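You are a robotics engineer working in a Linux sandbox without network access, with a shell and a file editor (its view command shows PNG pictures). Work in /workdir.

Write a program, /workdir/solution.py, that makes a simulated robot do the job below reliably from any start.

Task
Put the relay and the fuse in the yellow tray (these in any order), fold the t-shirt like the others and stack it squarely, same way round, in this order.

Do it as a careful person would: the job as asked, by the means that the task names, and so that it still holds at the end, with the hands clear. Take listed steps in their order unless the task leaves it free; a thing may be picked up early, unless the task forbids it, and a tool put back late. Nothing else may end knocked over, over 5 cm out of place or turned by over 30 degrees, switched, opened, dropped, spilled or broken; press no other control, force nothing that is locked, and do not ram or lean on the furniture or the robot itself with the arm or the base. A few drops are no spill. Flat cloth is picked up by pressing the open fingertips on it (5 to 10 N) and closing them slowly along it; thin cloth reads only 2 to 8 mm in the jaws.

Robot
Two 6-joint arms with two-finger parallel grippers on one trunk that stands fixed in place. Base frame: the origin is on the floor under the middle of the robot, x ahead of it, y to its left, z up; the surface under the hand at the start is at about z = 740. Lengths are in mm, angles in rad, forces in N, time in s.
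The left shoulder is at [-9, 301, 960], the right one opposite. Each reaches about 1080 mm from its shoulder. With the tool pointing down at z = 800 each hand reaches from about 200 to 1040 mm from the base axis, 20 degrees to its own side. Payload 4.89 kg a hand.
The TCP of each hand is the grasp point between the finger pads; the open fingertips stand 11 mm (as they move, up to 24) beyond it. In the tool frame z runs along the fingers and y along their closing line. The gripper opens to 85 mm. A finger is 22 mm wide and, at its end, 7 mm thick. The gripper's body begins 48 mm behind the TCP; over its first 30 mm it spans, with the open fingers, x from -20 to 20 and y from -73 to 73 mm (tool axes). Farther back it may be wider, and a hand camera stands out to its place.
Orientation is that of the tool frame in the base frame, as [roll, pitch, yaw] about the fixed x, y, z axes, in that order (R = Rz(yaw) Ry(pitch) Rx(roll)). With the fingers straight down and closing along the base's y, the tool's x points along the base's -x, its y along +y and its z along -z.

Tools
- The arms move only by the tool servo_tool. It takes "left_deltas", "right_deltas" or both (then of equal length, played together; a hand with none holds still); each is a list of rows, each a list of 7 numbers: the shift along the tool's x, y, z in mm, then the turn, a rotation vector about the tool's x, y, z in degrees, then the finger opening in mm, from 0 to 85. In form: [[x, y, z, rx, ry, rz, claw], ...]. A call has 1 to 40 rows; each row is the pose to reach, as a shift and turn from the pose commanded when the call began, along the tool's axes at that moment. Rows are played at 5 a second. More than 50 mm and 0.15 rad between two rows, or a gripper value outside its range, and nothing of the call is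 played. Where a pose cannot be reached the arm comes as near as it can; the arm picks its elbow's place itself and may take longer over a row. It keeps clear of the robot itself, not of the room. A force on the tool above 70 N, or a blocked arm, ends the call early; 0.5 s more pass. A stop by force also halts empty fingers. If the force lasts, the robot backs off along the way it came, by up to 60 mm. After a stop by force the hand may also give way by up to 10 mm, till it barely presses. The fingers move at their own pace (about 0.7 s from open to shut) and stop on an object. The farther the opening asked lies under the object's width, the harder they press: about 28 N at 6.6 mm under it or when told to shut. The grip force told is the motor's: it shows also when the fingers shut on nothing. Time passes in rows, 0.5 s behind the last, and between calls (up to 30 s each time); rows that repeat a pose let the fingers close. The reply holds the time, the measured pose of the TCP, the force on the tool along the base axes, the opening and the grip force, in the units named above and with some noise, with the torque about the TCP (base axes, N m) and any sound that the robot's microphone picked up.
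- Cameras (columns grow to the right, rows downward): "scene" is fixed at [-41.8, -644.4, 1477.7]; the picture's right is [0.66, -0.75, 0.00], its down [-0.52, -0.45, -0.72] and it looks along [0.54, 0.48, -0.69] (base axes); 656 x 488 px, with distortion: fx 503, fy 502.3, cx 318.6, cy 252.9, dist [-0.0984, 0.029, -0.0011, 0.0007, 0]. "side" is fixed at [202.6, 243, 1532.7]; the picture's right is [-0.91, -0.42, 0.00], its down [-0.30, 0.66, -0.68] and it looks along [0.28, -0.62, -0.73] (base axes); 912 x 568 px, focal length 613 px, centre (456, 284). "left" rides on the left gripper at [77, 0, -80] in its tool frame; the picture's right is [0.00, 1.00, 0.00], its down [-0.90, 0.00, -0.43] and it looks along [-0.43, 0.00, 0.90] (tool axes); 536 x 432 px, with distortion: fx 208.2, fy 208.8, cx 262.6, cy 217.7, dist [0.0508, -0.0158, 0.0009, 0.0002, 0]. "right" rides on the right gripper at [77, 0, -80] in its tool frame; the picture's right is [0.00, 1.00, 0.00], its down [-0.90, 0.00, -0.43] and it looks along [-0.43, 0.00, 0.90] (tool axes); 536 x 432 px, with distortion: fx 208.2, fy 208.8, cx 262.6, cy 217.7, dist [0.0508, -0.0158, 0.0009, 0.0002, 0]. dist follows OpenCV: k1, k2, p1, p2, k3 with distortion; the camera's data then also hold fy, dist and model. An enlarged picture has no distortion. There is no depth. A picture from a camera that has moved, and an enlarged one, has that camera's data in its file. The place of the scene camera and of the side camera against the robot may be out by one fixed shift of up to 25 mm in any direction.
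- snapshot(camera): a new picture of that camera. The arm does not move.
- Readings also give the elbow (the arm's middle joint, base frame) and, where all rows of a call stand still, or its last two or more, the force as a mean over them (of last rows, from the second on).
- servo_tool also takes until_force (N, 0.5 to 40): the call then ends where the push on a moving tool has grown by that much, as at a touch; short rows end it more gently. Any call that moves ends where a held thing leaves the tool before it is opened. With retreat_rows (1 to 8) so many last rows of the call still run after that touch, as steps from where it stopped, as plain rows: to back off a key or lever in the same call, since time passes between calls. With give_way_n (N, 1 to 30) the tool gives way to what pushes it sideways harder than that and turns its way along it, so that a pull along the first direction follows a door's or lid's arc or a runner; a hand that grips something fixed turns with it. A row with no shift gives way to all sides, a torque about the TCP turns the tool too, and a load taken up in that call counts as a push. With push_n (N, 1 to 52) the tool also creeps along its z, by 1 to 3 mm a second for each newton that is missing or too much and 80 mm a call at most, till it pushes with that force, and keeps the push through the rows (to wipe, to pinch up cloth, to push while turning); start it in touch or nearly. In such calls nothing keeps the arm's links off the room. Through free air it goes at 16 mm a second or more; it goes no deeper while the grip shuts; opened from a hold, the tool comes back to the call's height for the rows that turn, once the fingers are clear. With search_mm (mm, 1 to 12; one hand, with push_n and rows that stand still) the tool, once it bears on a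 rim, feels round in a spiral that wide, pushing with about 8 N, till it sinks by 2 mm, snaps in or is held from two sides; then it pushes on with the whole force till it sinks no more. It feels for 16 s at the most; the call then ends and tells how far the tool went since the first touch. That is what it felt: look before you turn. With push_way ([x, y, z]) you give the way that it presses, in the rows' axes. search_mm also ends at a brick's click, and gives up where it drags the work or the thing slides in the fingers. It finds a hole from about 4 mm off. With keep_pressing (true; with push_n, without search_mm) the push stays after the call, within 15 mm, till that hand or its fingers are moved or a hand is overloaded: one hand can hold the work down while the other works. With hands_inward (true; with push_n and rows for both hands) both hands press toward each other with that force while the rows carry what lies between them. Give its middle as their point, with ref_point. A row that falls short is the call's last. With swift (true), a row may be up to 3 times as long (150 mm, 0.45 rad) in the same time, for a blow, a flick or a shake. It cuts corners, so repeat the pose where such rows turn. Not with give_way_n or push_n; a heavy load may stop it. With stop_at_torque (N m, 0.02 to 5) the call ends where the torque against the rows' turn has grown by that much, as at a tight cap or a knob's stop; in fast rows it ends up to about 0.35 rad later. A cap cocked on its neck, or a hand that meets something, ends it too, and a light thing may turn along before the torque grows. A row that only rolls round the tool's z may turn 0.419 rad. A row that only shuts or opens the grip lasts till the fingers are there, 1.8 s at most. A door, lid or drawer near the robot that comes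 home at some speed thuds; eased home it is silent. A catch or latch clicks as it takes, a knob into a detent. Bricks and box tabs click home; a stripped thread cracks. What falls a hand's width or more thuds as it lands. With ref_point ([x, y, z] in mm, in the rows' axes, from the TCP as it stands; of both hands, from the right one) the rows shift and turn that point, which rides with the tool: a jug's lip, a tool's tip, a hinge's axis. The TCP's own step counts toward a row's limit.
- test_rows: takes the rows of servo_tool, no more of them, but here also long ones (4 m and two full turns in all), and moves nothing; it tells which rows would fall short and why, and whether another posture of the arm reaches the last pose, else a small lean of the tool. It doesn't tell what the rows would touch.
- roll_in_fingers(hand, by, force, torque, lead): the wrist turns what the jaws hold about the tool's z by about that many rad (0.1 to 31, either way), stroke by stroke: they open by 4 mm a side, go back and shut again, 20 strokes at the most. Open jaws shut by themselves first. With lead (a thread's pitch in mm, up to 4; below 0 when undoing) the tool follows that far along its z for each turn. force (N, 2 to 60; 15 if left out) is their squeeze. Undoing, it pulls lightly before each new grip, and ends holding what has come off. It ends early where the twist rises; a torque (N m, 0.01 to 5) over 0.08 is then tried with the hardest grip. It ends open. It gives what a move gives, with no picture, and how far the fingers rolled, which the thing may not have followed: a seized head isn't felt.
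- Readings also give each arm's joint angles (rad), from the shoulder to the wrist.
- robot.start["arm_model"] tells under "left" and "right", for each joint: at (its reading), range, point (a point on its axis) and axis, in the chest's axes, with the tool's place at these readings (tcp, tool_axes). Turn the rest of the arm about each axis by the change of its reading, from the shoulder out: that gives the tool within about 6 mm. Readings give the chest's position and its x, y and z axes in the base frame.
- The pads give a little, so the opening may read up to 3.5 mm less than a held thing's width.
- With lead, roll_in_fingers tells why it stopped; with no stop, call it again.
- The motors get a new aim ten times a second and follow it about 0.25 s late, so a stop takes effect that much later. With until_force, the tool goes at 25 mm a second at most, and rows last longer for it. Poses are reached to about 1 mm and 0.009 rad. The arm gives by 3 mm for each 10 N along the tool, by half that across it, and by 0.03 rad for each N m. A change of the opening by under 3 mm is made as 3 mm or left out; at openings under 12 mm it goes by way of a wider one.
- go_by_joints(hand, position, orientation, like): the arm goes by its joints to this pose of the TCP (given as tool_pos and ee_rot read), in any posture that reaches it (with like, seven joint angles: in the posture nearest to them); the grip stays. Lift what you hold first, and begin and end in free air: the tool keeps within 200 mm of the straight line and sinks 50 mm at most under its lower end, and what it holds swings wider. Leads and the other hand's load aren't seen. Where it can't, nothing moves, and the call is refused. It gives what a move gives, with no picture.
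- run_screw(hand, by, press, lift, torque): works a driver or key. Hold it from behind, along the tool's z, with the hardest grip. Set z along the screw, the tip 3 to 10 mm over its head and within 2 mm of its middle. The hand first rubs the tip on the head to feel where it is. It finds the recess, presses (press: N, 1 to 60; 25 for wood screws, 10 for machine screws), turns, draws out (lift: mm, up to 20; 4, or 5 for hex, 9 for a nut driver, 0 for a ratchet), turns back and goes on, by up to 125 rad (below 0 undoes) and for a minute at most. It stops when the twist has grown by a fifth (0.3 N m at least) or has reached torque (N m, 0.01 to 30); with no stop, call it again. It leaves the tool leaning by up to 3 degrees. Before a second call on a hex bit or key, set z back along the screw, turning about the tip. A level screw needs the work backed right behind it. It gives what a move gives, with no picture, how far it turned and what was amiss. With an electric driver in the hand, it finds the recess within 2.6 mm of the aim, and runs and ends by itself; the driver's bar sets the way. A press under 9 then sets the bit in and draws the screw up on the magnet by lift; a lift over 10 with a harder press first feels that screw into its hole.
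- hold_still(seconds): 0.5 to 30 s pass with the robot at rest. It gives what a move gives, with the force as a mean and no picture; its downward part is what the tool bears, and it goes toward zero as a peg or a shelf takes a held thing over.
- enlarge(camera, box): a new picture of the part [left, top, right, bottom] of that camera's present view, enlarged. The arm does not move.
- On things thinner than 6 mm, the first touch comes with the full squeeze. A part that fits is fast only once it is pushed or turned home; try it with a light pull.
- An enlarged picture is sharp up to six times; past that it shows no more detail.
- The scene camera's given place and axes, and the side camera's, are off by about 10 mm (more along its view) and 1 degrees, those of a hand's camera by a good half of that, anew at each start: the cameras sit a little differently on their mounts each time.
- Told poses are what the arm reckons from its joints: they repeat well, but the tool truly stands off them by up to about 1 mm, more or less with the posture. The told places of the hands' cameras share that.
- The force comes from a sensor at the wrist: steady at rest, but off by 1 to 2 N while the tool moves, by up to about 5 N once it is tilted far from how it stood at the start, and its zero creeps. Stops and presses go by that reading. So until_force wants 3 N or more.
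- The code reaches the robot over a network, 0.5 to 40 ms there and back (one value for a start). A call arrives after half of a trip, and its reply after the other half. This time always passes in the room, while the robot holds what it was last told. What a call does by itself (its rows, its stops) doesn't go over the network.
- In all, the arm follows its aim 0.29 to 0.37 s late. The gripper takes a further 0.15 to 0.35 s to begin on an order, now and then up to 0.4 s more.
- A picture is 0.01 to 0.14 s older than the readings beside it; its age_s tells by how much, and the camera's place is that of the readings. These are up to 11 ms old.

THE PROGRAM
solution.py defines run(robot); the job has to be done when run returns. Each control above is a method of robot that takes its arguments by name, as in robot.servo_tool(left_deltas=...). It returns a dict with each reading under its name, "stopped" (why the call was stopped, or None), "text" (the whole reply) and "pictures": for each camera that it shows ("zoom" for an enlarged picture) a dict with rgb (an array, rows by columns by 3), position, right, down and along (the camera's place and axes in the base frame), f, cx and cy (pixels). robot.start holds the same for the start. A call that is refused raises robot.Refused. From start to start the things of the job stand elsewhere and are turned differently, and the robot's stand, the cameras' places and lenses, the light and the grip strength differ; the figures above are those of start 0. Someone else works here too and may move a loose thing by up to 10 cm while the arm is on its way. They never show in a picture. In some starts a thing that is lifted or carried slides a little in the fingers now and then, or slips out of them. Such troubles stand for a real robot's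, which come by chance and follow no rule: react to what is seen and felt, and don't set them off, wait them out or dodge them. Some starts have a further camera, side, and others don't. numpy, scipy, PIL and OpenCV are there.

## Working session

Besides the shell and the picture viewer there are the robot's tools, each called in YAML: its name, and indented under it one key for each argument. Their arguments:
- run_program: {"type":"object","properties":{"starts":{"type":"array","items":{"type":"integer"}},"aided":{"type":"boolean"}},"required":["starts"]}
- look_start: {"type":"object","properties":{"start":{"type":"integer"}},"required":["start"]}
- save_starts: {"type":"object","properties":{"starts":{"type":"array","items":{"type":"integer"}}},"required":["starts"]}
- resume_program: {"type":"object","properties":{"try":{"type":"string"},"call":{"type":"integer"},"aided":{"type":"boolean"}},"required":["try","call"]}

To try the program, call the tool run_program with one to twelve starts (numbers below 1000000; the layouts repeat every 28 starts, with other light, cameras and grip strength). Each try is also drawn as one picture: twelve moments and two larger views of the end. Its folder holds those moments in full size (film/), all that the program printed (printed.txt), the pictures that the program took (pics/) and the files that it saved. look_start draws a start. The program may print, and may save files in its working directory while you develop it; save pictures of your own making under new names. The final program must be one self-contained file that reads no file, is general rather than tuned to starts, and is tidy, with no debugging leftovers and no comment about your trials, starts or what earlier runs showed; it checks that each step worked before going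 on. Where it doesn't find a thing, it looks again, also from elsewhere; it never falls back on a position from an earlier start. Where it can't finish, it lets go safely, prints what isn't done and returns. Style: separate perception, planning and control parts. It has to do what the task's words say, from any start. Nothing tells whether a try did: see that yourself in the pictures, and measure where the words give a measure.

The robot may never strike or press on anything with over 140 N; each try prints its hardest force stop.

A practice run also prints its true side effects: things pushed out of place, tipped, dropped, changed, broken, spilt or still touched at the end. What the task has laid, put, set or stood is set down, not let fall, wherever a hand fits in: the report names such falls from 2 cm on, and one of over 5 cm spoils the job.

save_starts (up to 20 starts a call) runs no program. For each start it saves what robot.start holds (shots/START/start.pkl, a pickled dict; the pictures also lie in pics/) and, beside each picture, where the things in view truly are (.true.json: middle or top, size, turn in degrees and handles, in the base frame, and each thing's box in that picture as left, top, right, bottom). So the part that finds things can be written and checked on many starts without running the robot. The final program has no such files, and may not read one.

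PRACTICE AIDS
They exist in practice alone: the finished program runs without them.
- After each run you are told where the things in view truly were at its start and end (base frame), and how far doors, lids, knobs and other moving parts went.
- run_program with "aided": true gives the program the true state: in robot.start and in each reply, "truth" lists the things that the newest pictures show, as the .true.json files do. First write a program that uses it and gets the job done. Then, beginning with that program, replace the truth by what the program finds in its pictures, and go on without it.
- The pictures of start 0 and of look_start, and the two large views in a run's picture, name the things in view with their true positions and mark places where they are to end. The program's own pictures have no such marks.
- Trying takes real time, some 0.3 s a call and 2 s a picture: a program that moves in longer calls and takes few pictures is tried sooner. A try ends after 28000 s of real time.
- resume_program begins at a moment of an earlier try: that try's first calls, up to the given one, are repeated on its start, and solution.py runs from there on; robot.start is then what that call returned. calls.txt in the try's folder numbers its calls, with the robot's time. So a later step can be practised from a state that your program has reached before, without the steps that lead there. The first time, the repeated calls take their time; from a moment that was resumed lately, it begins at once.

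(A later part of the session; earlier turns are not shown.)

```bash
cd /workdir; cat sim/world.py
```

```text
"""Stand-in robot + scene for debugging program logic."""
import os, json, glob, pickle, time, numpy as np, cv2
from scipy.spatial.transform import Rotation as Rot
import cloth as C
from cloth import N, F, P, U, ORIGIN
V = lambda *a: np.array(a, float); Z = V(0, 0, 1); SIDE = {'left': 1, 'right': -1}; norm = np.linalg.norm
NEAR = {**dict.fromkeys((6, 15, 20, 24, 25, 26), 190), **dict.fromkeys((0, 1, 5, 22), 240), 4: 290, 18: 290, **dict.fromkeys((7, 8, 10, 16, 19, 23), 390), **dict.fromkeys((14, 17, 27), 440), **dict.fromkeys((2, 11, 12, 13, 21), 490), 9: 540, 3: 590}
def Rz(d): a = np.radians(d); return np.array([[np.cos(a), -np.sin(a), 0], [np.sin(a), np.cos(a), 0], [0, 0, 1]])
def ext(g): return 24 - 13 * (g / 85) ** 2
def arm(h, p, R):
    b = V(60, 420 * SIDE[h], 960); tz = R[:, 2]; W = p - 242 * tz; dd = (W - b)[:2]; rr = norm(dd)
    a = np.arctan2(dd[1], dd[0]) + SIDE[h] * np.arcsin(min(1, 134 / rr)); d = V(np.cos(a), np.sin(a), 0); n = V(-d[1], d[0], 0)
    u = np.cross(tz, n); s = norm(u); u /= max(s, 1e-9); W1 = W - 100 * u; r, z = (W1 - b) @ d, W1[2] - 960; L = np.hypot(r, z)
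    spin = np.degrees(np.arctan2(-R[:, 1] @ u, -R[:, 0] @ u))
    el = np.arctan2(z, r) + np.arccos(np.clip((425 ** 2 + L * L - 392 ** 2) / (850 * L), -1, 1)); E = b + 425 * (np.cos(el) * d + np.sin(el) * Z); i = -SIDE[h] * n
    why = 'too far' if L > 811 else 'too near' if L < 200 or (r < 230 and W1[2] < 900) else 'spin' if abs(spin) > 170 else 'wrist' if s < .2 else 'body' if abs((E + 138 * i)[1]) < 130 and (E + 138 * i)[0] < 30 or abs(E[1]) < 230 and E[0] < -100 else None
    caps = [(b + 138 * i, E + 138 * i, 62), (E + 138 * i, E, 60), (E, W1 - 127 * i, 45), (W1 - 165 * i, W1 - 30 * i, 42), (W1 - 30 * u, W - 30 * u, 42), (W - 25 * tz, p - 85 * tz, 42), (p + R @ V(77, -12, -90), p + R @ V(77, 12, -90), 20)]
    return dict(why=why, L=L, spin=spin, caps=caps, elbow=E, q1=a)
def segdist(a, b, c, d):
    u, v, w = b - a, d - c, a - c; A, B, Cc, D, E = u @ u + 1e-9, u @ v, v @ v + 1e-9, u @ w, v @ w; den = A * Cc - B * B
    s = min(max((B * E - Cc * D) / den, 0), 1) if den > 1e-6 else 0; t = min(max((B * s + E) / Cc, 0), 1); s = min(max((B * t - D) / A, 0), 1)
    return norm(w + s * u - t * v)
def spheres(g):
    e = ext(g); S = []
    for s in (1, -1): S += [(5, s * (g / 2 + 5), e - 5, 6), (-5, s * (g / 2 + 5), e - 5, 6), (0, s * (g / 2 + 7), e - 18, 8), (0, s * (g / 2 + 9), e - 34, 10), (0, s * (g * .3 + 30), -42, 16)]
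    return np.array(S + [(0, 0, -84, 36), (0, 0, -135, 40), (0, 0, -190, 40), (77, 0, -92, 22), (0, 0, -245, 48)])
def boxmesh(c, R, size):
    v = np.array([[x, y, z] for x in (-.5, .5) for y in (-.5, .5) for z in (-.5, .5)]) * size; Q = [(0, 1, 3, 2), (4, 6, 7, 5), (0, 4, 5, 1), (2, 3, 7, 6), (0, 2, 6, 4), (1, 5, 7, 3)]
    vs = np.array([v[i] for q in Q for i in q]) @ R.T + c; ns = np.repeat(np.array([[-1, 0, 0], [1, 0, 0], [0, -1, 0], [0, 1, 0], [0, 0, -1], [0, 0, 1]]), 4, 0) @ R.T
    return vs, ns, np.array([[4 * k, 4 * k + a, 4 * k + a + 1] for k in range(6) for a in (1, 2)])
def cylmesh(a, b, r, n=10, m=4):
    z = (b - a) / norm(b - a); x = np.cross(z, V(.3, .5, .8)); x /= norm(x); y = np.cross(z, x); t = np.arange(n) * 2 * np.pi / n; ring = np.outer(np.cos(t), x) + np.outer(np.sin(t), y)
    vs = [a + 0 * ring] + [a + (b - a) * k / m + r * ring for k in range(m + 1)] + [b + 0 * ring]; ns = [-z + 0 * ring] + [ring] * (m + 1) + [z + 0 * ring]
    return np.vstack(vs), np.vstack(ns), np.array([t for k in range(m + 2) for i in range(n) for t in ((k * n + i, k * n + (i + 1) % n, k * n + n + i), (k * n + (i + 1) % n, k * n + n + (i + 1) % n, k * n + n + i))])
def gridmesh(c, R, w, l, n=8):
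    g = np.array([[x, y, 0] for x in np.linspace(-l / 2, l / 2, n + 1) for y in np.linspace(-w / 2, w / 2, n + 1)]); m = n + 1
    return g @ R.T + c, np.tile(Z, (len(g), 1)), np.array([t for i in range(n) for j in range(n) for t in ((i * m + j, i * m + j + 1, i * m + m + j), (i * m + j + 1, i * m + m + j + 1, i * m + m + j))]), g
class Refused(Exception): pass
class Hand: pass
class World:
    Refused = Refused
    def __init__(s, start, out=None, aided=False, mu=.6, heap=None, top_only=0., **ck):
        s.rng = rng = np.random.RandomState(start); k = start % 28; s.out = out; s.aided = aided; s.t = 0; s.calls = 0; s.notes = []; s.awake_t = 0; s.frames = []; s.next_frame = 0; s.top_only = top_only
        st = pickle.load(open(f'/workdir/shots/{k}/start.pkl', 'rb')); th = {}
        for f in glob.glob(f'/workdir/shots/{k}/pics/*.true.json'):
            for t in json.load(open(f))['things']: th.setdefault(t['name'], {}).update(t)
        lay = json.load(open('/workdir/sim/layouts.json'))[str(k)]; s.near, s.y0, s.pile = lay['near'], lay['y0'], lay['pile']; s.tray = lay['tray']
        s.things = {n: dict(p=V(*lay[n][:2], 740 + sz[2] / 2), R=Rz(lay[n][2]), size=V(*sz), held=None) for n, sz in (('relay', (28, 22, 36)), ('fuse', (22, 22, 50)))}
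        s.c = C.Cloth(**ck); C.box(0, (s.near + 1000, -250, 640), (2000, 3000, 200), 0, 12, mu); C.box(1, (*s.pile[:2], 729), (372, 286, 100), s.pile[2], 12, mu * 1.2)
        C.box(2, (*s.tray[:2], 720), (130, 170, 100), s.tray[2], 10, .4); C.box(3, (s.near + 810, -250, 1200), (200, 3000, 2000), 0, 12, .4)
        s.reels = [(s.near + 610, s.y0 + 30, (225, 225, 225)), (s.near + 580, s.y0 - 900, (190, 30, 30)), (s.near + 560, s.y0 - 990, (50, 50, 55)), (s.near + 650, s.y0 - 1010, (200, 190, 30))]
        for i in (0, 1): C.box(4 + i, (*s.reels[i][:2], 736), (66, 66, 100), 0, 25, .4)
        hp = np.load(f'/workdir/sim/heap{start % 4 if heap is None else heap}.npy') if heap != -1 else None
        if hp is not None: s.c.set(hp @ Rz(rng.uniform(0, 360) if heap != 4 else 0).T + V(*lay['heap'], 0))
        s.h = {}; s.quiet = 0; s.att = []
        for n in SIDE:
            h = s.h[n] = Hand(); h.n = n; h.p = V(*st[n + '_tool_pos']); h.R = Rot.from_euler('xyz', st[n + '_ee_rot']).as_matrix(); h.g = h.gc = h.ga = 85.; h.F = V(0, 0, 0); h.cp, h.cR = h.p.copy(), h.R.copy(); h.state = 'open'; h.layers = 0; h.thing = None; h.press = 0; h.ghost = None
            h.err = (rng.randn(3) * 2.5, Rot.from_rotvec(rng.randn(3) * .0045).as_matrix())
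        s.cams = {n: {a: b for a, b in p.items() if a != 'rgb'} for n, p in st['pictures'].items()}; s.rays = {}; s.clear = 1e9; s.tension = 0; C.BT[:] = 0
        s.texture(); s.start = s.reply(); s.start.update({k: st[k] for k in ('chest position', 'chest axes', 'arm_model')}); s.start['pictures'] = {n: s.picture(n, False) for n in s.cams}; s.cpu = time.process_time()
    def note(s, t):
        if not any(n[1][:18] == t[:18] and s.t - n[0] < 3 for n in s.notes): s.notes.append((round(s.t, 1), t))
    def floor(s, p):
        q = Rz(-s.pile[2]) @ (p - V(*s.pile[:2], 0))
        if abs(q[0]) < 186 and abs(q[1]) < 143: return 779.
        q = Rz(-s.tray[2]) @ (p - V(*s.tray[:2], 0))
        if abs(q[0]) < 65 and abs(q[1]) < 85: return 744. if abs(q[0]) < 58 and abs(q[1]) < 78 else 770.
        return 740. if p[0] > s.near else 0.
    def hits(s, o, d, lo, hi):
        x = s.c.x; t = s.c.tri; m = norm(x[t[:, 0]] - o - d * (lo + hi) / 2, axis=1) < 45 + (hi - lo) / 2; t = t[m]; a = x[t[:, 0]]; e1 = x[t[:, 1]] - a; e2 = x[t[:, 2]] - a
        pv = np.cross(d, e2); det = (e1 * pv).sum(1) + 1e-12; tv = o - a; u = (tv * pv).sum(1) / det; qv = np.cross(tv, e1); v = qv @ d / det; k = (e2 * qv).sum(1) / det
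        return [(t[i], V(1 - u[i] - v[i], u[i], v[i]), k[i]) for i in np.argsort(k) if u[i] >= 0 and v[i] >= 0 and u[i] + v[i] <= 1 and lo < k[i] < hi]
    def grasp(s, h):
        if h.state == 'open' and h.gc < 8 and h.g < h.g0 - 1:
            h.state = 'closing'; h.pinched = 0
            for sg in (1, -1):
                tip = h.p + h.R @ V(0, sg * (h.g / 2 + 3), ext(h.g)); gap = tip[2] - 11 * abs(h.R[2, 0]) - s.floor(tip); hs = s.hits(tip, -Z, -14, gap + 16)
                if gap < 3 + 2.2 * len(hs) and hs:
                    if s.rng.rand() < s.top_only: hs = hs[:1]
                    for i, (t, b, k) in enumerate(hs): s.att.append(dict(h=h, t=t, b=b, sg=sg, loc=V(0, sg * (1 + 1.5 * (len(hs) - 1 - i)), -2 - (len(hs) - 1 - i) * 2.6), k=0, p0=b @ s.c.x[t])); h.pinched += 1
        if h.state == 'closing' and h.g < 14:
            h.state = 'shut'; h.layers = 0
            for x in (-7, 7):
                for z in (20, 6, -8):
                    hs = s.hits(h.p + h.R @ V(x, 0, z), h.R[:, 1], -16, 16); h.layers = max(h.layers, len(hs))
                    for i, (t, b, k) in enumerate(hs): s.att.append(dict(h=h, t=t, b=b, sg=0, loc=V(x, (i - (len(hs) - 1) / 2) * 2.6, z), k=0, p0=b @ s.c.x[t]))
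            h.layers = max(h.layers, h.pinched); s.reattach()
        if h.state != 'open' and h.gc > h.g + 1 and h.g > 2 * h.layers + 5: h.state = 'open'; h.ghost = h.p.copy(); h.layers = 0; s.att = [a for a in s.att if a['h'] is not h]; s.reattach()
        if h.state == 'open' and h.gc >= h.g: h.g0 = h.g
    def reattach(s):
        C.NEAR[:] = 0
        for a in s.att: C.NEAR[a['t']] = 1
    def tick(s, aim):
        dt = .02; s.t += dt; sp = []; old = []
        for n, h in s.h.items():
            S = spheres(h.g); old.append(S[:, :3] @ h.R.T + h.p); p, R, g = aim[n]; k = dt / .12
            h.cp += (p - h.cp) * k; h.R = h.R @ Rot.from_rotvec(Rot.from_matrix(h.R.T @ R).as_rotvec() * k).as_matrix(); h.gc = g
            low = 0. if h.state != 'shut' else 2. * h.layers
            for t in s.things.values():
                q = h.R.T @ (t['p'] - h.cp)
                if t['held'] is h or (t['held'] is None and abs(q[0]) < 18 and abs(q[1]) < h.g / 2 and -15 < q[2] < ext(h.g) + t['size'][2] / 2 - 5 and h.g > 15):
                    w = 22. if t['size'][2] > 40 else abs(h.R[:, 1] @ t['R']) @ t['size']; w = min(w, 28); low = max(low, w - 1)
                    if t['held'] is None and h.g <= w and g < w: t['held'] = h; q[1] = 0; t['loc'] = (q, h.R.T @ t['R']); h.thing = t
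                    if t['held'] is h:
                        t['p'] = h.p + h.R @ t['loc'][0]; t['R'] = h.R @ t['loc'][1]
                        if h.g > w + 1:
                            t['held'] = h.thing = None; z = s.floor(t['p']) + t['size'][2] / 2
                            if t['p'][2] - z > 10: s.note(f'DROP {t["p"][2] - z:.0f}')
                            t['p'][2] = z
            h.g += np.clip(max(g, low) - h.g, -2.4, 2.4); S = spheres(h.g); pen = 0
            if h.cp[2] < 900:
                for x in (-11, 11):
                    for y in (-1, 1): tip = h.cp + h.R @ V(x, y * (h.g / 2 + 3), ext(h.g)); pen = max(pen, s.floor(tip) + 3.5 - tip[2])
                if h.thing: q = h.cp + h.R @ h.thing['loc'][0]; pen = max(pen, s.floor(q) + h.thing['size'][2] / 2 - q[2])
            h.press = pen / .3; h.ghost = None if h.ghost is None or norm(h.ghost - h.p) > 70 else h.ghost; h.p = h.cp + Z * pen; sp.append(S[:, :3] @ h.R.T + h.p)
            if h.press > 40: s.note(f'PRESS {n} {h.press:.0f}')
            if h.thing is None: s.grasp(h)
        old = np.vstack(old); sp = np.vstack(sp); x = P[:s.c.n, :3]; moved = abs(sp - old).max(1) > .004; lo, hi = x.min(0) + ORIGIN - 50, x.max(0) + ORIGIN + 50
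        m = moved & (sp > lo).all(1) & (sp < hi).all(1); rad = np.tile(spheres(0)[:, 3], 2)
        if s.att or (m.any() and (norm(x[None] + ORIGIN - sp[m][:, None], axis=2).min(1) < rad[m] + 14).any()): s.quiet = 0
        if s.quiet < 15:
            s.awake_t += dt; N[C.NS] = len(sp); C.SP[:len(sp), :3] = old - ORIGIN; C.SV[:len(sp), :3] = (sp - old) / dt; C.SR[:len(sp)] = rad * np.concatenate([np.r_[[h.ghost is None] * 10, [1] * 5] for h in s.h.values()]); N[C.NA] = n = min(len(s.att), 200)
            for i, a in enumerate(s.att[:n]):
                h = a['h']; loc = a['loc'] + (V(0, a['sg'] * max(h.g - 2 * h.layers, 0) / 2, ext(h.g)) if a['sg'] else 0); tg = h.p + h.R @ loc
                if a['k'] == 0: a['off'] = a['p0'] - tg; a['at'] = a['p0']
                a['k'] += 1; tg = tg + a['off'] * max(0, 1 - a['k'] / 8); C.AI[i] = a['t']; C.AB[i, :3] = a['b']; C.AP[i, :3] = a['at'] - ORIGIN; C.AV[i, :3] = (tg - a['at']) / dt; a['at'] = tg
            C.AF[:n] = 0; C.step20ms(); s.quiet = s.quiet + 1 if np.percentile(norm(U[:s.c.n], axis=1), 98) < 3 else 0
            for h in s.h.values():
                h.F = .8 * h.F - .2 * sum((C.AF[i, :3] for i, a in enumerate(s.att[:n]) if a['h'] is h), V(0, 0, 0)) * (.15 / s.c.n) / C.DT ** 2 / 50 / 1000
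                if norm(h.F) > 20: s.note(f'TENSION {norm(h.F):.0f}')
            if C.BT[2:].any(): s.note('cloth on ' + ('tray' if C.BT[2] else 'wall' if C.BT[3] else 'reel')); C.BT[:] = 0
        if round(s.t / dt) % 10 == 0: s.check()
        if s.out and s.t >= s.next_frame and s.quiet < 15: s.frames.append(s.film()); s.next_frame = s.t + s.film_dt
    film_dt = 1.5
    def bodies(s, h): return arm(h.n, h.p, h.R)['caps'] + [(h.p + h.R @ V(0, y * (h.g * .3 + 30), -45), h.p + h.R @ V(0, y * (h.g / 2 + 4), ext(h.g) - 12), 13) for y in (-1, 1)]
    def check(s):
        a, b = (s.bodies(h) for h in s.h.values())
        d = min((segdist(p[0], p[1], q[0], q[1]) - p[2] - q[2], i, j) for i, p in enumerate(a) for j, q in enumerate(b) if norm(p[1] - q[1]) < 700) if norm(s.h['left'].p - s.h['right'].p) < 690 else (999,); s.clear = min(s.clear, d[0])
        if d[0] < 15: s.note(f'ARMS CLOSE {d[0]:.0f} {d[1:]}')
        for n, caps in (('left', a), ('right', b)):
            for i, (p, q, r) in enumerate(caps):
                for e in (p, q):
                    if i < 7 and e[2] - r < s.floor(e) + 12: s.note(f'LOW {n} part {i} {e[2] - r:.0f}')
                    if e[0] + r > s.near + 690: s.note(f'WALL {n} part {i}')
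    def reply(s, stopped=None, text=''):
        o = dict(clock=round(s.t, 1), stopped=stopped, text=text)
        for n, h in s.h.items():
            o.update({n + '_tool_pos': h.p.round(1).tolist(), n + '_ee_rot': Rot.from_matrix(h.R).as_euler('xyz').round(3).tolist(), n + '_contact_force': (h.F + Z * h.press + s.rng.randn(3) * .3).round(1).tolist(), n + '_moment': [0., 0., 0.], n + '_finger_gap': round(h.g, 1), n + '_grip_force': 20. if h.g > h.gc + .5 or h.gc < 1 else 0., n + '_elbow': arm(n, h.p, h.R)['elbow'].tolist()})
        if s.aided: o['truth'] = s.truth()
        return o
    def truth(s):
        x = s.c.x; return [dict(name='orange t-shirt', centre=x.mean(0).round().tolist(), top_z=x[:, 2].max(), own_corners=x[s.c.corners].round().tolist(), neck=x[s.c.neck].round().tolist()), dict(name='yellow tray', centre=[*s.tray[:2], 755], yaw=s.tray[2])] + [dict(name=n, centre=t['p'].tolist(), yaw=np.degrees(np.arctan2(t['R'][1, 0], t['R'][0, 0]))) for n, t in s.things.items()]
    def aim(s): return {n: (h.ap if hasattr(h, 'ap') else h.cp.copy(), h.aR if hasattr(h, 'aR') else h.R, h.ga) for n, h in s.h.items()}
    def idle(s, t):
        a = s.aim()
        for _ in range(int(round(t / .02))): s.tick(a)
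    def enter(s): s.calls += 1; s.idle(min(time.process_time() - s.cpu, 30) + .02)
    def leave(s, o): s.cpu = time.process_time(); return o
    def hold_still(s, seconds): s.enter(); s.idle(seconds + .5); return s.leave(s.reply())
    def test_rows(s, **k): return dict(text='every row is in reach')
    def servo_tool(s, left_deltas=None, right_deltas=None, swift=False, until_force=None, push_n=None, retreat_rows=0):
        s.enter(); a0 = s.aim(); rows = {n: np.array(d, float) for n, d in (('left', left_deltas), ('right', right_deltas)) if d is not None}; m = {len(d) for d in rows.values()}
        if len(m) != 1 or not 1 <= min(m) <= 40: raise Refused('rows')
        way = [a0]; text = ''; k = 3 if swift else 1
        for i in range(min(m)):
            w = dict(a0)
            for n, d in rows.items():
                p, R, _ = a0[n]; w[n] = (p + R @ d[i, :3], R @ Rot.from_rotvec(d[i, 3:6], degrees=True).as_matrix(), d[i, 6]); rv = Rot.from_matrix(way[-1][n][1].T @ w[n][1]).as_rotvec()
                if norm(w[n][0] - way[-1][n][0]) > 50 * k or norm(rv) > .15 * k or not 0 <= d[i, 6] <= 85: raise Refused(f'step {n} {i} {norm(w[n][0] - way[-1][n][0])} {norm(rv)}')
                why = arm(n, *w[n][:2])['why']
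                if why and not text: text = f'{n} hand out of reach: {why}'; s.note(f'SHORT {n} {why} {w[n][0].round()}'); good = i
            way.append(w)
        if text: way = way[:good + 1]
        f0 = {n: h.F + Z * h.press for n, h in s.h.items()}; stopped = None; q = [a0] * 9
        for a, b in zip(way, way[1:] + [way[-1]]):
            dur = .2 if a is not b else .5
            if until_force: dur = max(dur, max(norm(a[n][0] - b[n][0]) for n in a) / 25)
            if a is not b and all(norm(a[n][0] - b[n][0]) < .01 for n in a): dur = max(dur, min(1.8, max(abs(s.h[n].g - b[n][2]) / 120 + .6 * (abs(a[n][2] - b[n][2]) > 1) for n in a)))
            st = int(round(dur / .02)); rv = {n: Rot.from_matrix(a[n][1].T @ b[n][1]).as_rotvec() for n in a}
            for j in range(1, st + 1):
                t = j / st; q.append({n: (a[n][0] + t * (b[n][0] - a[n][0]), a[n][1] @ Rot.from_rotvec(t * rv[n]).as_matrix(), b[n][2]) for n in a}); s.tick(q.pop(0))
                df = max(norm(h.F + Z * h.press - f0[n]) for n, h in s.h.items() if n in rows)
                if df > 70 or (until_force and df > until_force): stopped = 'force'; break
            if stopped: break
        for n, h in s.h.items(): h.ap, h.aR, h.ga = (h.p.copy(), h.R.copy(), q[0][n][2]) if stopped else way[-1][n]
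        if stopped: s.idle(.5)
        return s.leave(s.reply(stopped, text))
    def texture(s):
        p = s.c.pat; s.tex = []
        for L in (0, 1):
            im = np.ones((760, 900), 'f4'); u = np.linspace(-1, 1, 40); pts = lambda a: np.round(np.array(a) * 16 + (450 * 16, 20 * 16)).astype('i4')
            cv2.polylines(im, [pts(np.c_[u * (p['neck'] + 18), p['length'] - (p['drop'][L] + 18) * np.sqrt(1 - u * u) ** 1.3])], False, .7, 3, cv2.LINE_8, 4)
            cv2.polylines(im, [pts([(-p['w'], 22), (p['w'], 22)])] + [pts([(g * p['w'], p['pit']), (g * p['w'], p['shoulder'])]) for g in (1, -1)], False, .8, 2, cv2.LINE_8, 4); s.tex.append(im)
        s.tex = np.hstack(s.tex)
    def meshes(s, skip=None):
        M = []; add = lambda m, col: M.append((m[0], m[1], m[2], np.tile(V(*col), (len(m[0]), 1)), 0))
        x = s.c.x
        for L in (1, -1):
            t = s.c.tri[s.c.tl == L]; fn = np.cross(x[t[:, 1]] - x[t[:, 0]], x[t[:, 2]] - x[t[:, 0]]); vn = np.stack([np.bincount(t.ravel(), np.repeat(fn[:, k], 3), len(x)) for k in range(3)], 1)
            M.append((x, vn / (norm(vn, axis=1)[:, None] + 1e-9), t, np.c_[s.c.uv + (450 + 900 * (L < 0), 20), np.zeros(len(x))], 1))
        R = Rz(s.pile[2]); add(boxmesh(V(*s.pile[:2], 749) + R @ V(-8, 12, 0), Rz(s.pile[2] + 2), V(372, 286, 18)), (190, 92, 42)); add(boxmesh(V(*s.pile[:2], 769), R, V(372, 286, 19)), (150, 70, 30))
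        g = gridmesh(V(*s.pile[:2], 779), R, 286, 372); M.append((*g[:3], np.c_[450 - g[3][:, 1], 20 + s.c.pat['length'] - 186 + g[3][:, 0], g[3][:, 2]], 1))
        R = Rz(s.tray[2]); c = V(*s.tray[:2], 0); add(boxmesh(c + Z * 742, R, V(130, 170, 4)), (240, 205, 50))
        for g in (1, -1): add(boxmesh(c + R @ V(g * 62.5, 0, 755), R, V(5, 170, 30)), (235, 195, 30)); add(boxmesh(c + R @ V(0, g * 82.5, 755), R, V(130, 5, 30)), (235, 195, 30))
        for x, y, col in s.reels: add(cylmesh(V(x, y, 740), V(x, y, 782), 29, m=1), col); add(cylmesh(V(x, y, 782), V(x, y, 786), 36, m=1), (60, 60, 65))
        t = s.things['relay']; add(boxmesh(t['p'], t['R'], t['size']), (175, 25, 35)); add(boxmesh(t['p'] + t['R'][:, 2] * 18, t['R'], V(20, 14, 1)), (230, 230, 230))
        t = s.things['fuse']; z = t['R'][:, 2]; add(cylmesh(t['p'] - 25 * z, t['p'] + 12 * z, 11, m=1), (228, 228, 222)); add(cylmesh(t['p'] + 12 * z, t['p'] + 25 * z, 6, m=1), (200, 200, 200))
        for n, h in s.h.items():
            for i, (a, b, r) in enumerate(arm(n, h.p, h.R)['caps']):
                if not (n == skip and i == 6): add(cylmesh(a, b + (h.R[:, 2] * 37 if i == 5 else 0), r - 5, m=6), (205, 205, 205) if i in (0, 2) else (55, 55, 58))
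            for y in (1, -1):
                add(boxmesh(h.p + h.R @ V(0, y * (h.g / 2 + 3.5), ext(h.g) - 19), h.R, V(22, 7, 38)), (45, 45, 45)); add(cylmesh(h.p + h.R @ V(0, y * (h.g / 2 + 8), ext(h.g) - 38), h.p + h.R @ V(0, y * (h.g * .25 + 35), -62), 13, m=2), (40, 40, 40))
        return M
    def render(s, cam, W, H, skip=None):
        pos, B = cam['position'], np.array([cam['right'], cam['down'], cam['along']]); f, fy = cam['f'], cam.get('fy', cam['f']); dist = np.array(cam.get('dist', np.zeros(5)), float); key = (W, H, f, cam['cx'])
        if key not in s.rays:
            px = np.stack(np.meshgrid(np.arange(W), np.arange(H)), -1).astype('f4'); r = cv2.undistortPoints(px.reshape(-1, 1, 2), np.array([[f, 0, cam['cx']], [0, fy, cam['cy']], [0, 0, 1]]), dist).reshape(H, W, 2); s.rays[key] = np.dstack([r, np.ones((H, W), 'f4')])
        d = s.rays[key] @ B.astype('f4'); tt = (740 - pos[2]) / np.minimum(d[..., 2], -1e-4); X, Y = pos[0] + tt * d[..., 0], pos[1] + tt * d[..., 1]; tw = (s.near + 710 - pos[0]) / np.maximum(d[..., 0], 1e-4)
        idx = np.where(tw < tt, 0, np.where(X < s.near, 1, np.where(Y > s.y0 + 90, 2, np.where(Y < s.y0 - 1110, 3, 4)))); idx[(idx == 1) & (d[..., 2] > -.1)] = 0
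        img = np.array([(200, 198, 190), (90, 88, 82), (225, 205, 160), (185, 135, 75), (108, 145, 185)], 'f4')[idx]; C.ZB[:W * H] = (1 / np.where(idx == 1, 3000, np.minimum(np.minimum(tt, tw), 3000))).ravel(); C.IA[:W * H, 3] = -1
        n = m = 0
        for v, vn, t, a, kind in s.meshes(skip):
            q = (v - pos) @ B.T; z = np.maximum(q[:, 2], 1); x, y = q[:, 0] / z, q[:, 1] / z; r2 = np.minimum(x * x + y * y, 3.2); k = 1 + dist[0] * r2 + dist[1] * r2 * r2; e = n + len(v)
            C.RV[n:e, 0] = cam['cx'] + f * (x * k + 2 * dist[2] * x * y + dist[3] * (r2 + 2 * x * x)); C.RV[n:e, 1] = cam['cy'] + fy * (y * k + dist[2] * (r2 + 2 * y * y) + 2 * dist[3] * x * y); C.RV[n:e, 2] = np.where(q[:, 2] > 8, 1 / z, -1)
            C.RA[n:e, :3] = vn; C.RA[n:e, 3] = kind; C.RB[n:e, :3] = a; C.RT[m:m + len(t)] = t + n; n = e; m += len(t)
        C.RN[:3] = m, W, H; C.raster(); A = C.IA[:W * H].reshape(H, W, 4); Bf = C.IB[:W * H].reshape(H, W, 4); z = 1 / C.ZB[:W * H].reshape(H, W); hit = A[..., 3] > -.5; cl = A[..., 3] > .5
        tex = cv2.remap(s.tex, np.ascontiguousarray(Bf[..., 0]), np.ascontiguousarray(Bf[..., 1]), cv2.INTER_LINEAR, borderMode=cv2.BORDER_REPLICATE)
        img[hit] = Bf[hit, :3]; img[cl] = tex[cl, None] * np.array((222, 118, 60), 'f4'); nn = A[hit, :3]; nn = nn * -np.sign((nn * d[hit]).sum(1))[:, None]; img[hit] *= (.72 + .3 * (nn @ V(-.35, .2, .91)))[:, None]
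        ao = sum(np.clip((z - cv2.erode(z, np.ones((k, k)))) / (z / f * k) - .8, 0, 1) * (z - cv2.erode(z, np.ones((k, k))) < 90) for k in (3, 7, 13)); img *= (1 - .14 * cv2.blur(ao.astype('f4'), (2, 2)))[..., None]
        return np.clip(cv2.GaussianBlur(img, (0, 0), .6), 0, 255).astype('u1')
    def camera(s, n):
        c = dict(s.cams[n]); true = c
        if n in s.h:
            h = s.h[n]; B = np.array([[0, 1, 0], [-.9026, 0, -.4305], [-.4305, 0, .9026]]) @ h.R.T; c.update(position=h.p + h.R @ V(77, 0, -80), right=B[0], down=B[1], along=B[2]); B = h.err[1] @ B
            true = dict(c, position=c['position'] + h.R @ h.err[0], right=B[0], down=B[1], along=B[2])
        c['age_s'] = .05; return c, {k: np.array(v) if isinstance(v, list) else v for k, v in true.items()}
    def save(s, name, c):
        if s.out: cv2.imwrite(f'{s.out}/pics/{s.calls:03d}_{name}.png', c['rgb'][..., ::-1]); json.dump({k: np.array(v).tolist() for k, v in c.items() if k != 'rgb'}, open(f'{s.out}/pics/{s.calls:03d}_{name}.json', 'w'))
        return c
    def picture(s, n, save=True):
        c, true = s.camera(n); c['rgb'] = s.render(true, *{'scene': (656, 488), 'side': (912, 568)}.get(n, (536, 432)), n); return s.save(n, c) if save else c
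    def snapshot(s, camera):
        s.enter()
        if camera not in s.cams: raise Refused('camera')
        return s.leave(dict(pictures={camera: s.picture(camera)}, truth=s.truth() if s.aided else None, text=''))
    def enlarge(s, camera, box):
        s.enter(); c, true = s.camera(camera); k = min(536 / (box[2] - box[0]), 434 / (box[3] - box[1]))
        for x in (c, true): x.pop('dist', None); x.pop('fy', None); x.update(f=s.cams[camera]['f'] * k, cx=268 + (s.cams[camera]['cx'] - (box[0] + box[2]) / 2) * k, cy=217 + (s.cams[camera]['cy'] - (box[1] + box[3]) / 2) * k)
        c['rgb'] = s.render(true, 536, 434, camera); return s.leave(dict(pictures={'zoom': s.save('zoom', c)}, truth=s.truth() if s.aided else None, text=''))
    def view(s, eye, at, f, W, H, up=Z):
        a = (at - eye) / norm(at - eye); r = np.cross(a, up); r /= norm(r); return s.render(dict(position=eye, right=r, down=np.cross(a, r), along=a, f=f, cx=W / 2, cy=H / 2), W, H)
    def film(s):
        c = V(s.near + 330, s.y0 - 500, 740); hi = s.c.x[:, 2].max() > 1050
        im = s.view(c + V(370, 1250, 800), c + V(0, 0, 420), 340, 300, 260) if hi else s.view(c + V(350, 0, 950), c + V(-20, 0, 0), 285, 300, 260, V(-1, 0, 0))
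        cv2.putText(im, f'{s.t:.1f} #{s.calls}', (3, 12), 0, .42, (0, 0, 0), 1); return im
    def verdict(s):
        q = (s.c.x - V(*s.pile[:2], 779)) @ Rz(s.pile[2]); lo, hi = q.min(0), q.max(0); e = np.r_[hi[0] - 186, -186 - lo[0], hi[1] - 143, -143 - lo[1]]
        m = np.zeros((400, 400), 'u1'); [cv2.fillConvexPoly(m, t, 1) for t in np.round(q[s.c.tri, :2] / 2 + 200).astype('i4')]; rect = cv2.minAreaRect(q[:, :2].astype('f4'))
        fr = s.c.near((0, s.c.pat['length'] - 150), 1); bk = s.c.near((0, s.c.pat['length'] - 150), -1); up = q[fr, 2] > q[bk, 2]; fill = m.sum() * 4 / (rect[1][0] * rect[1][1])
        tray = [bool(abs(Rz(-s.tray[2]) @ (t['p'] - V(*s.tray[:2], 0)))[:2].max() < 70) for t in s.things.values()]
        ok = abs(e).max() <= 25 and abs(e[0] + e[1]) <= 25 and abs(e[2] + e[3]) <= 25 and up and q[s.c.neck, 0] > 120 and abs(q[s.c.neck, 1]) < 30 and fill > .88
        return dict(ok=bool(ok), edges=e.round().tolist(), top=round(hi[2]), fill=float(round(fill, 2)), front=bool(up), neck=q[s.c.neck, :2].round().tolist(), tray=tray, t=round(s.t), awake=round(s.awake_t), clear=round(s.clear))
```

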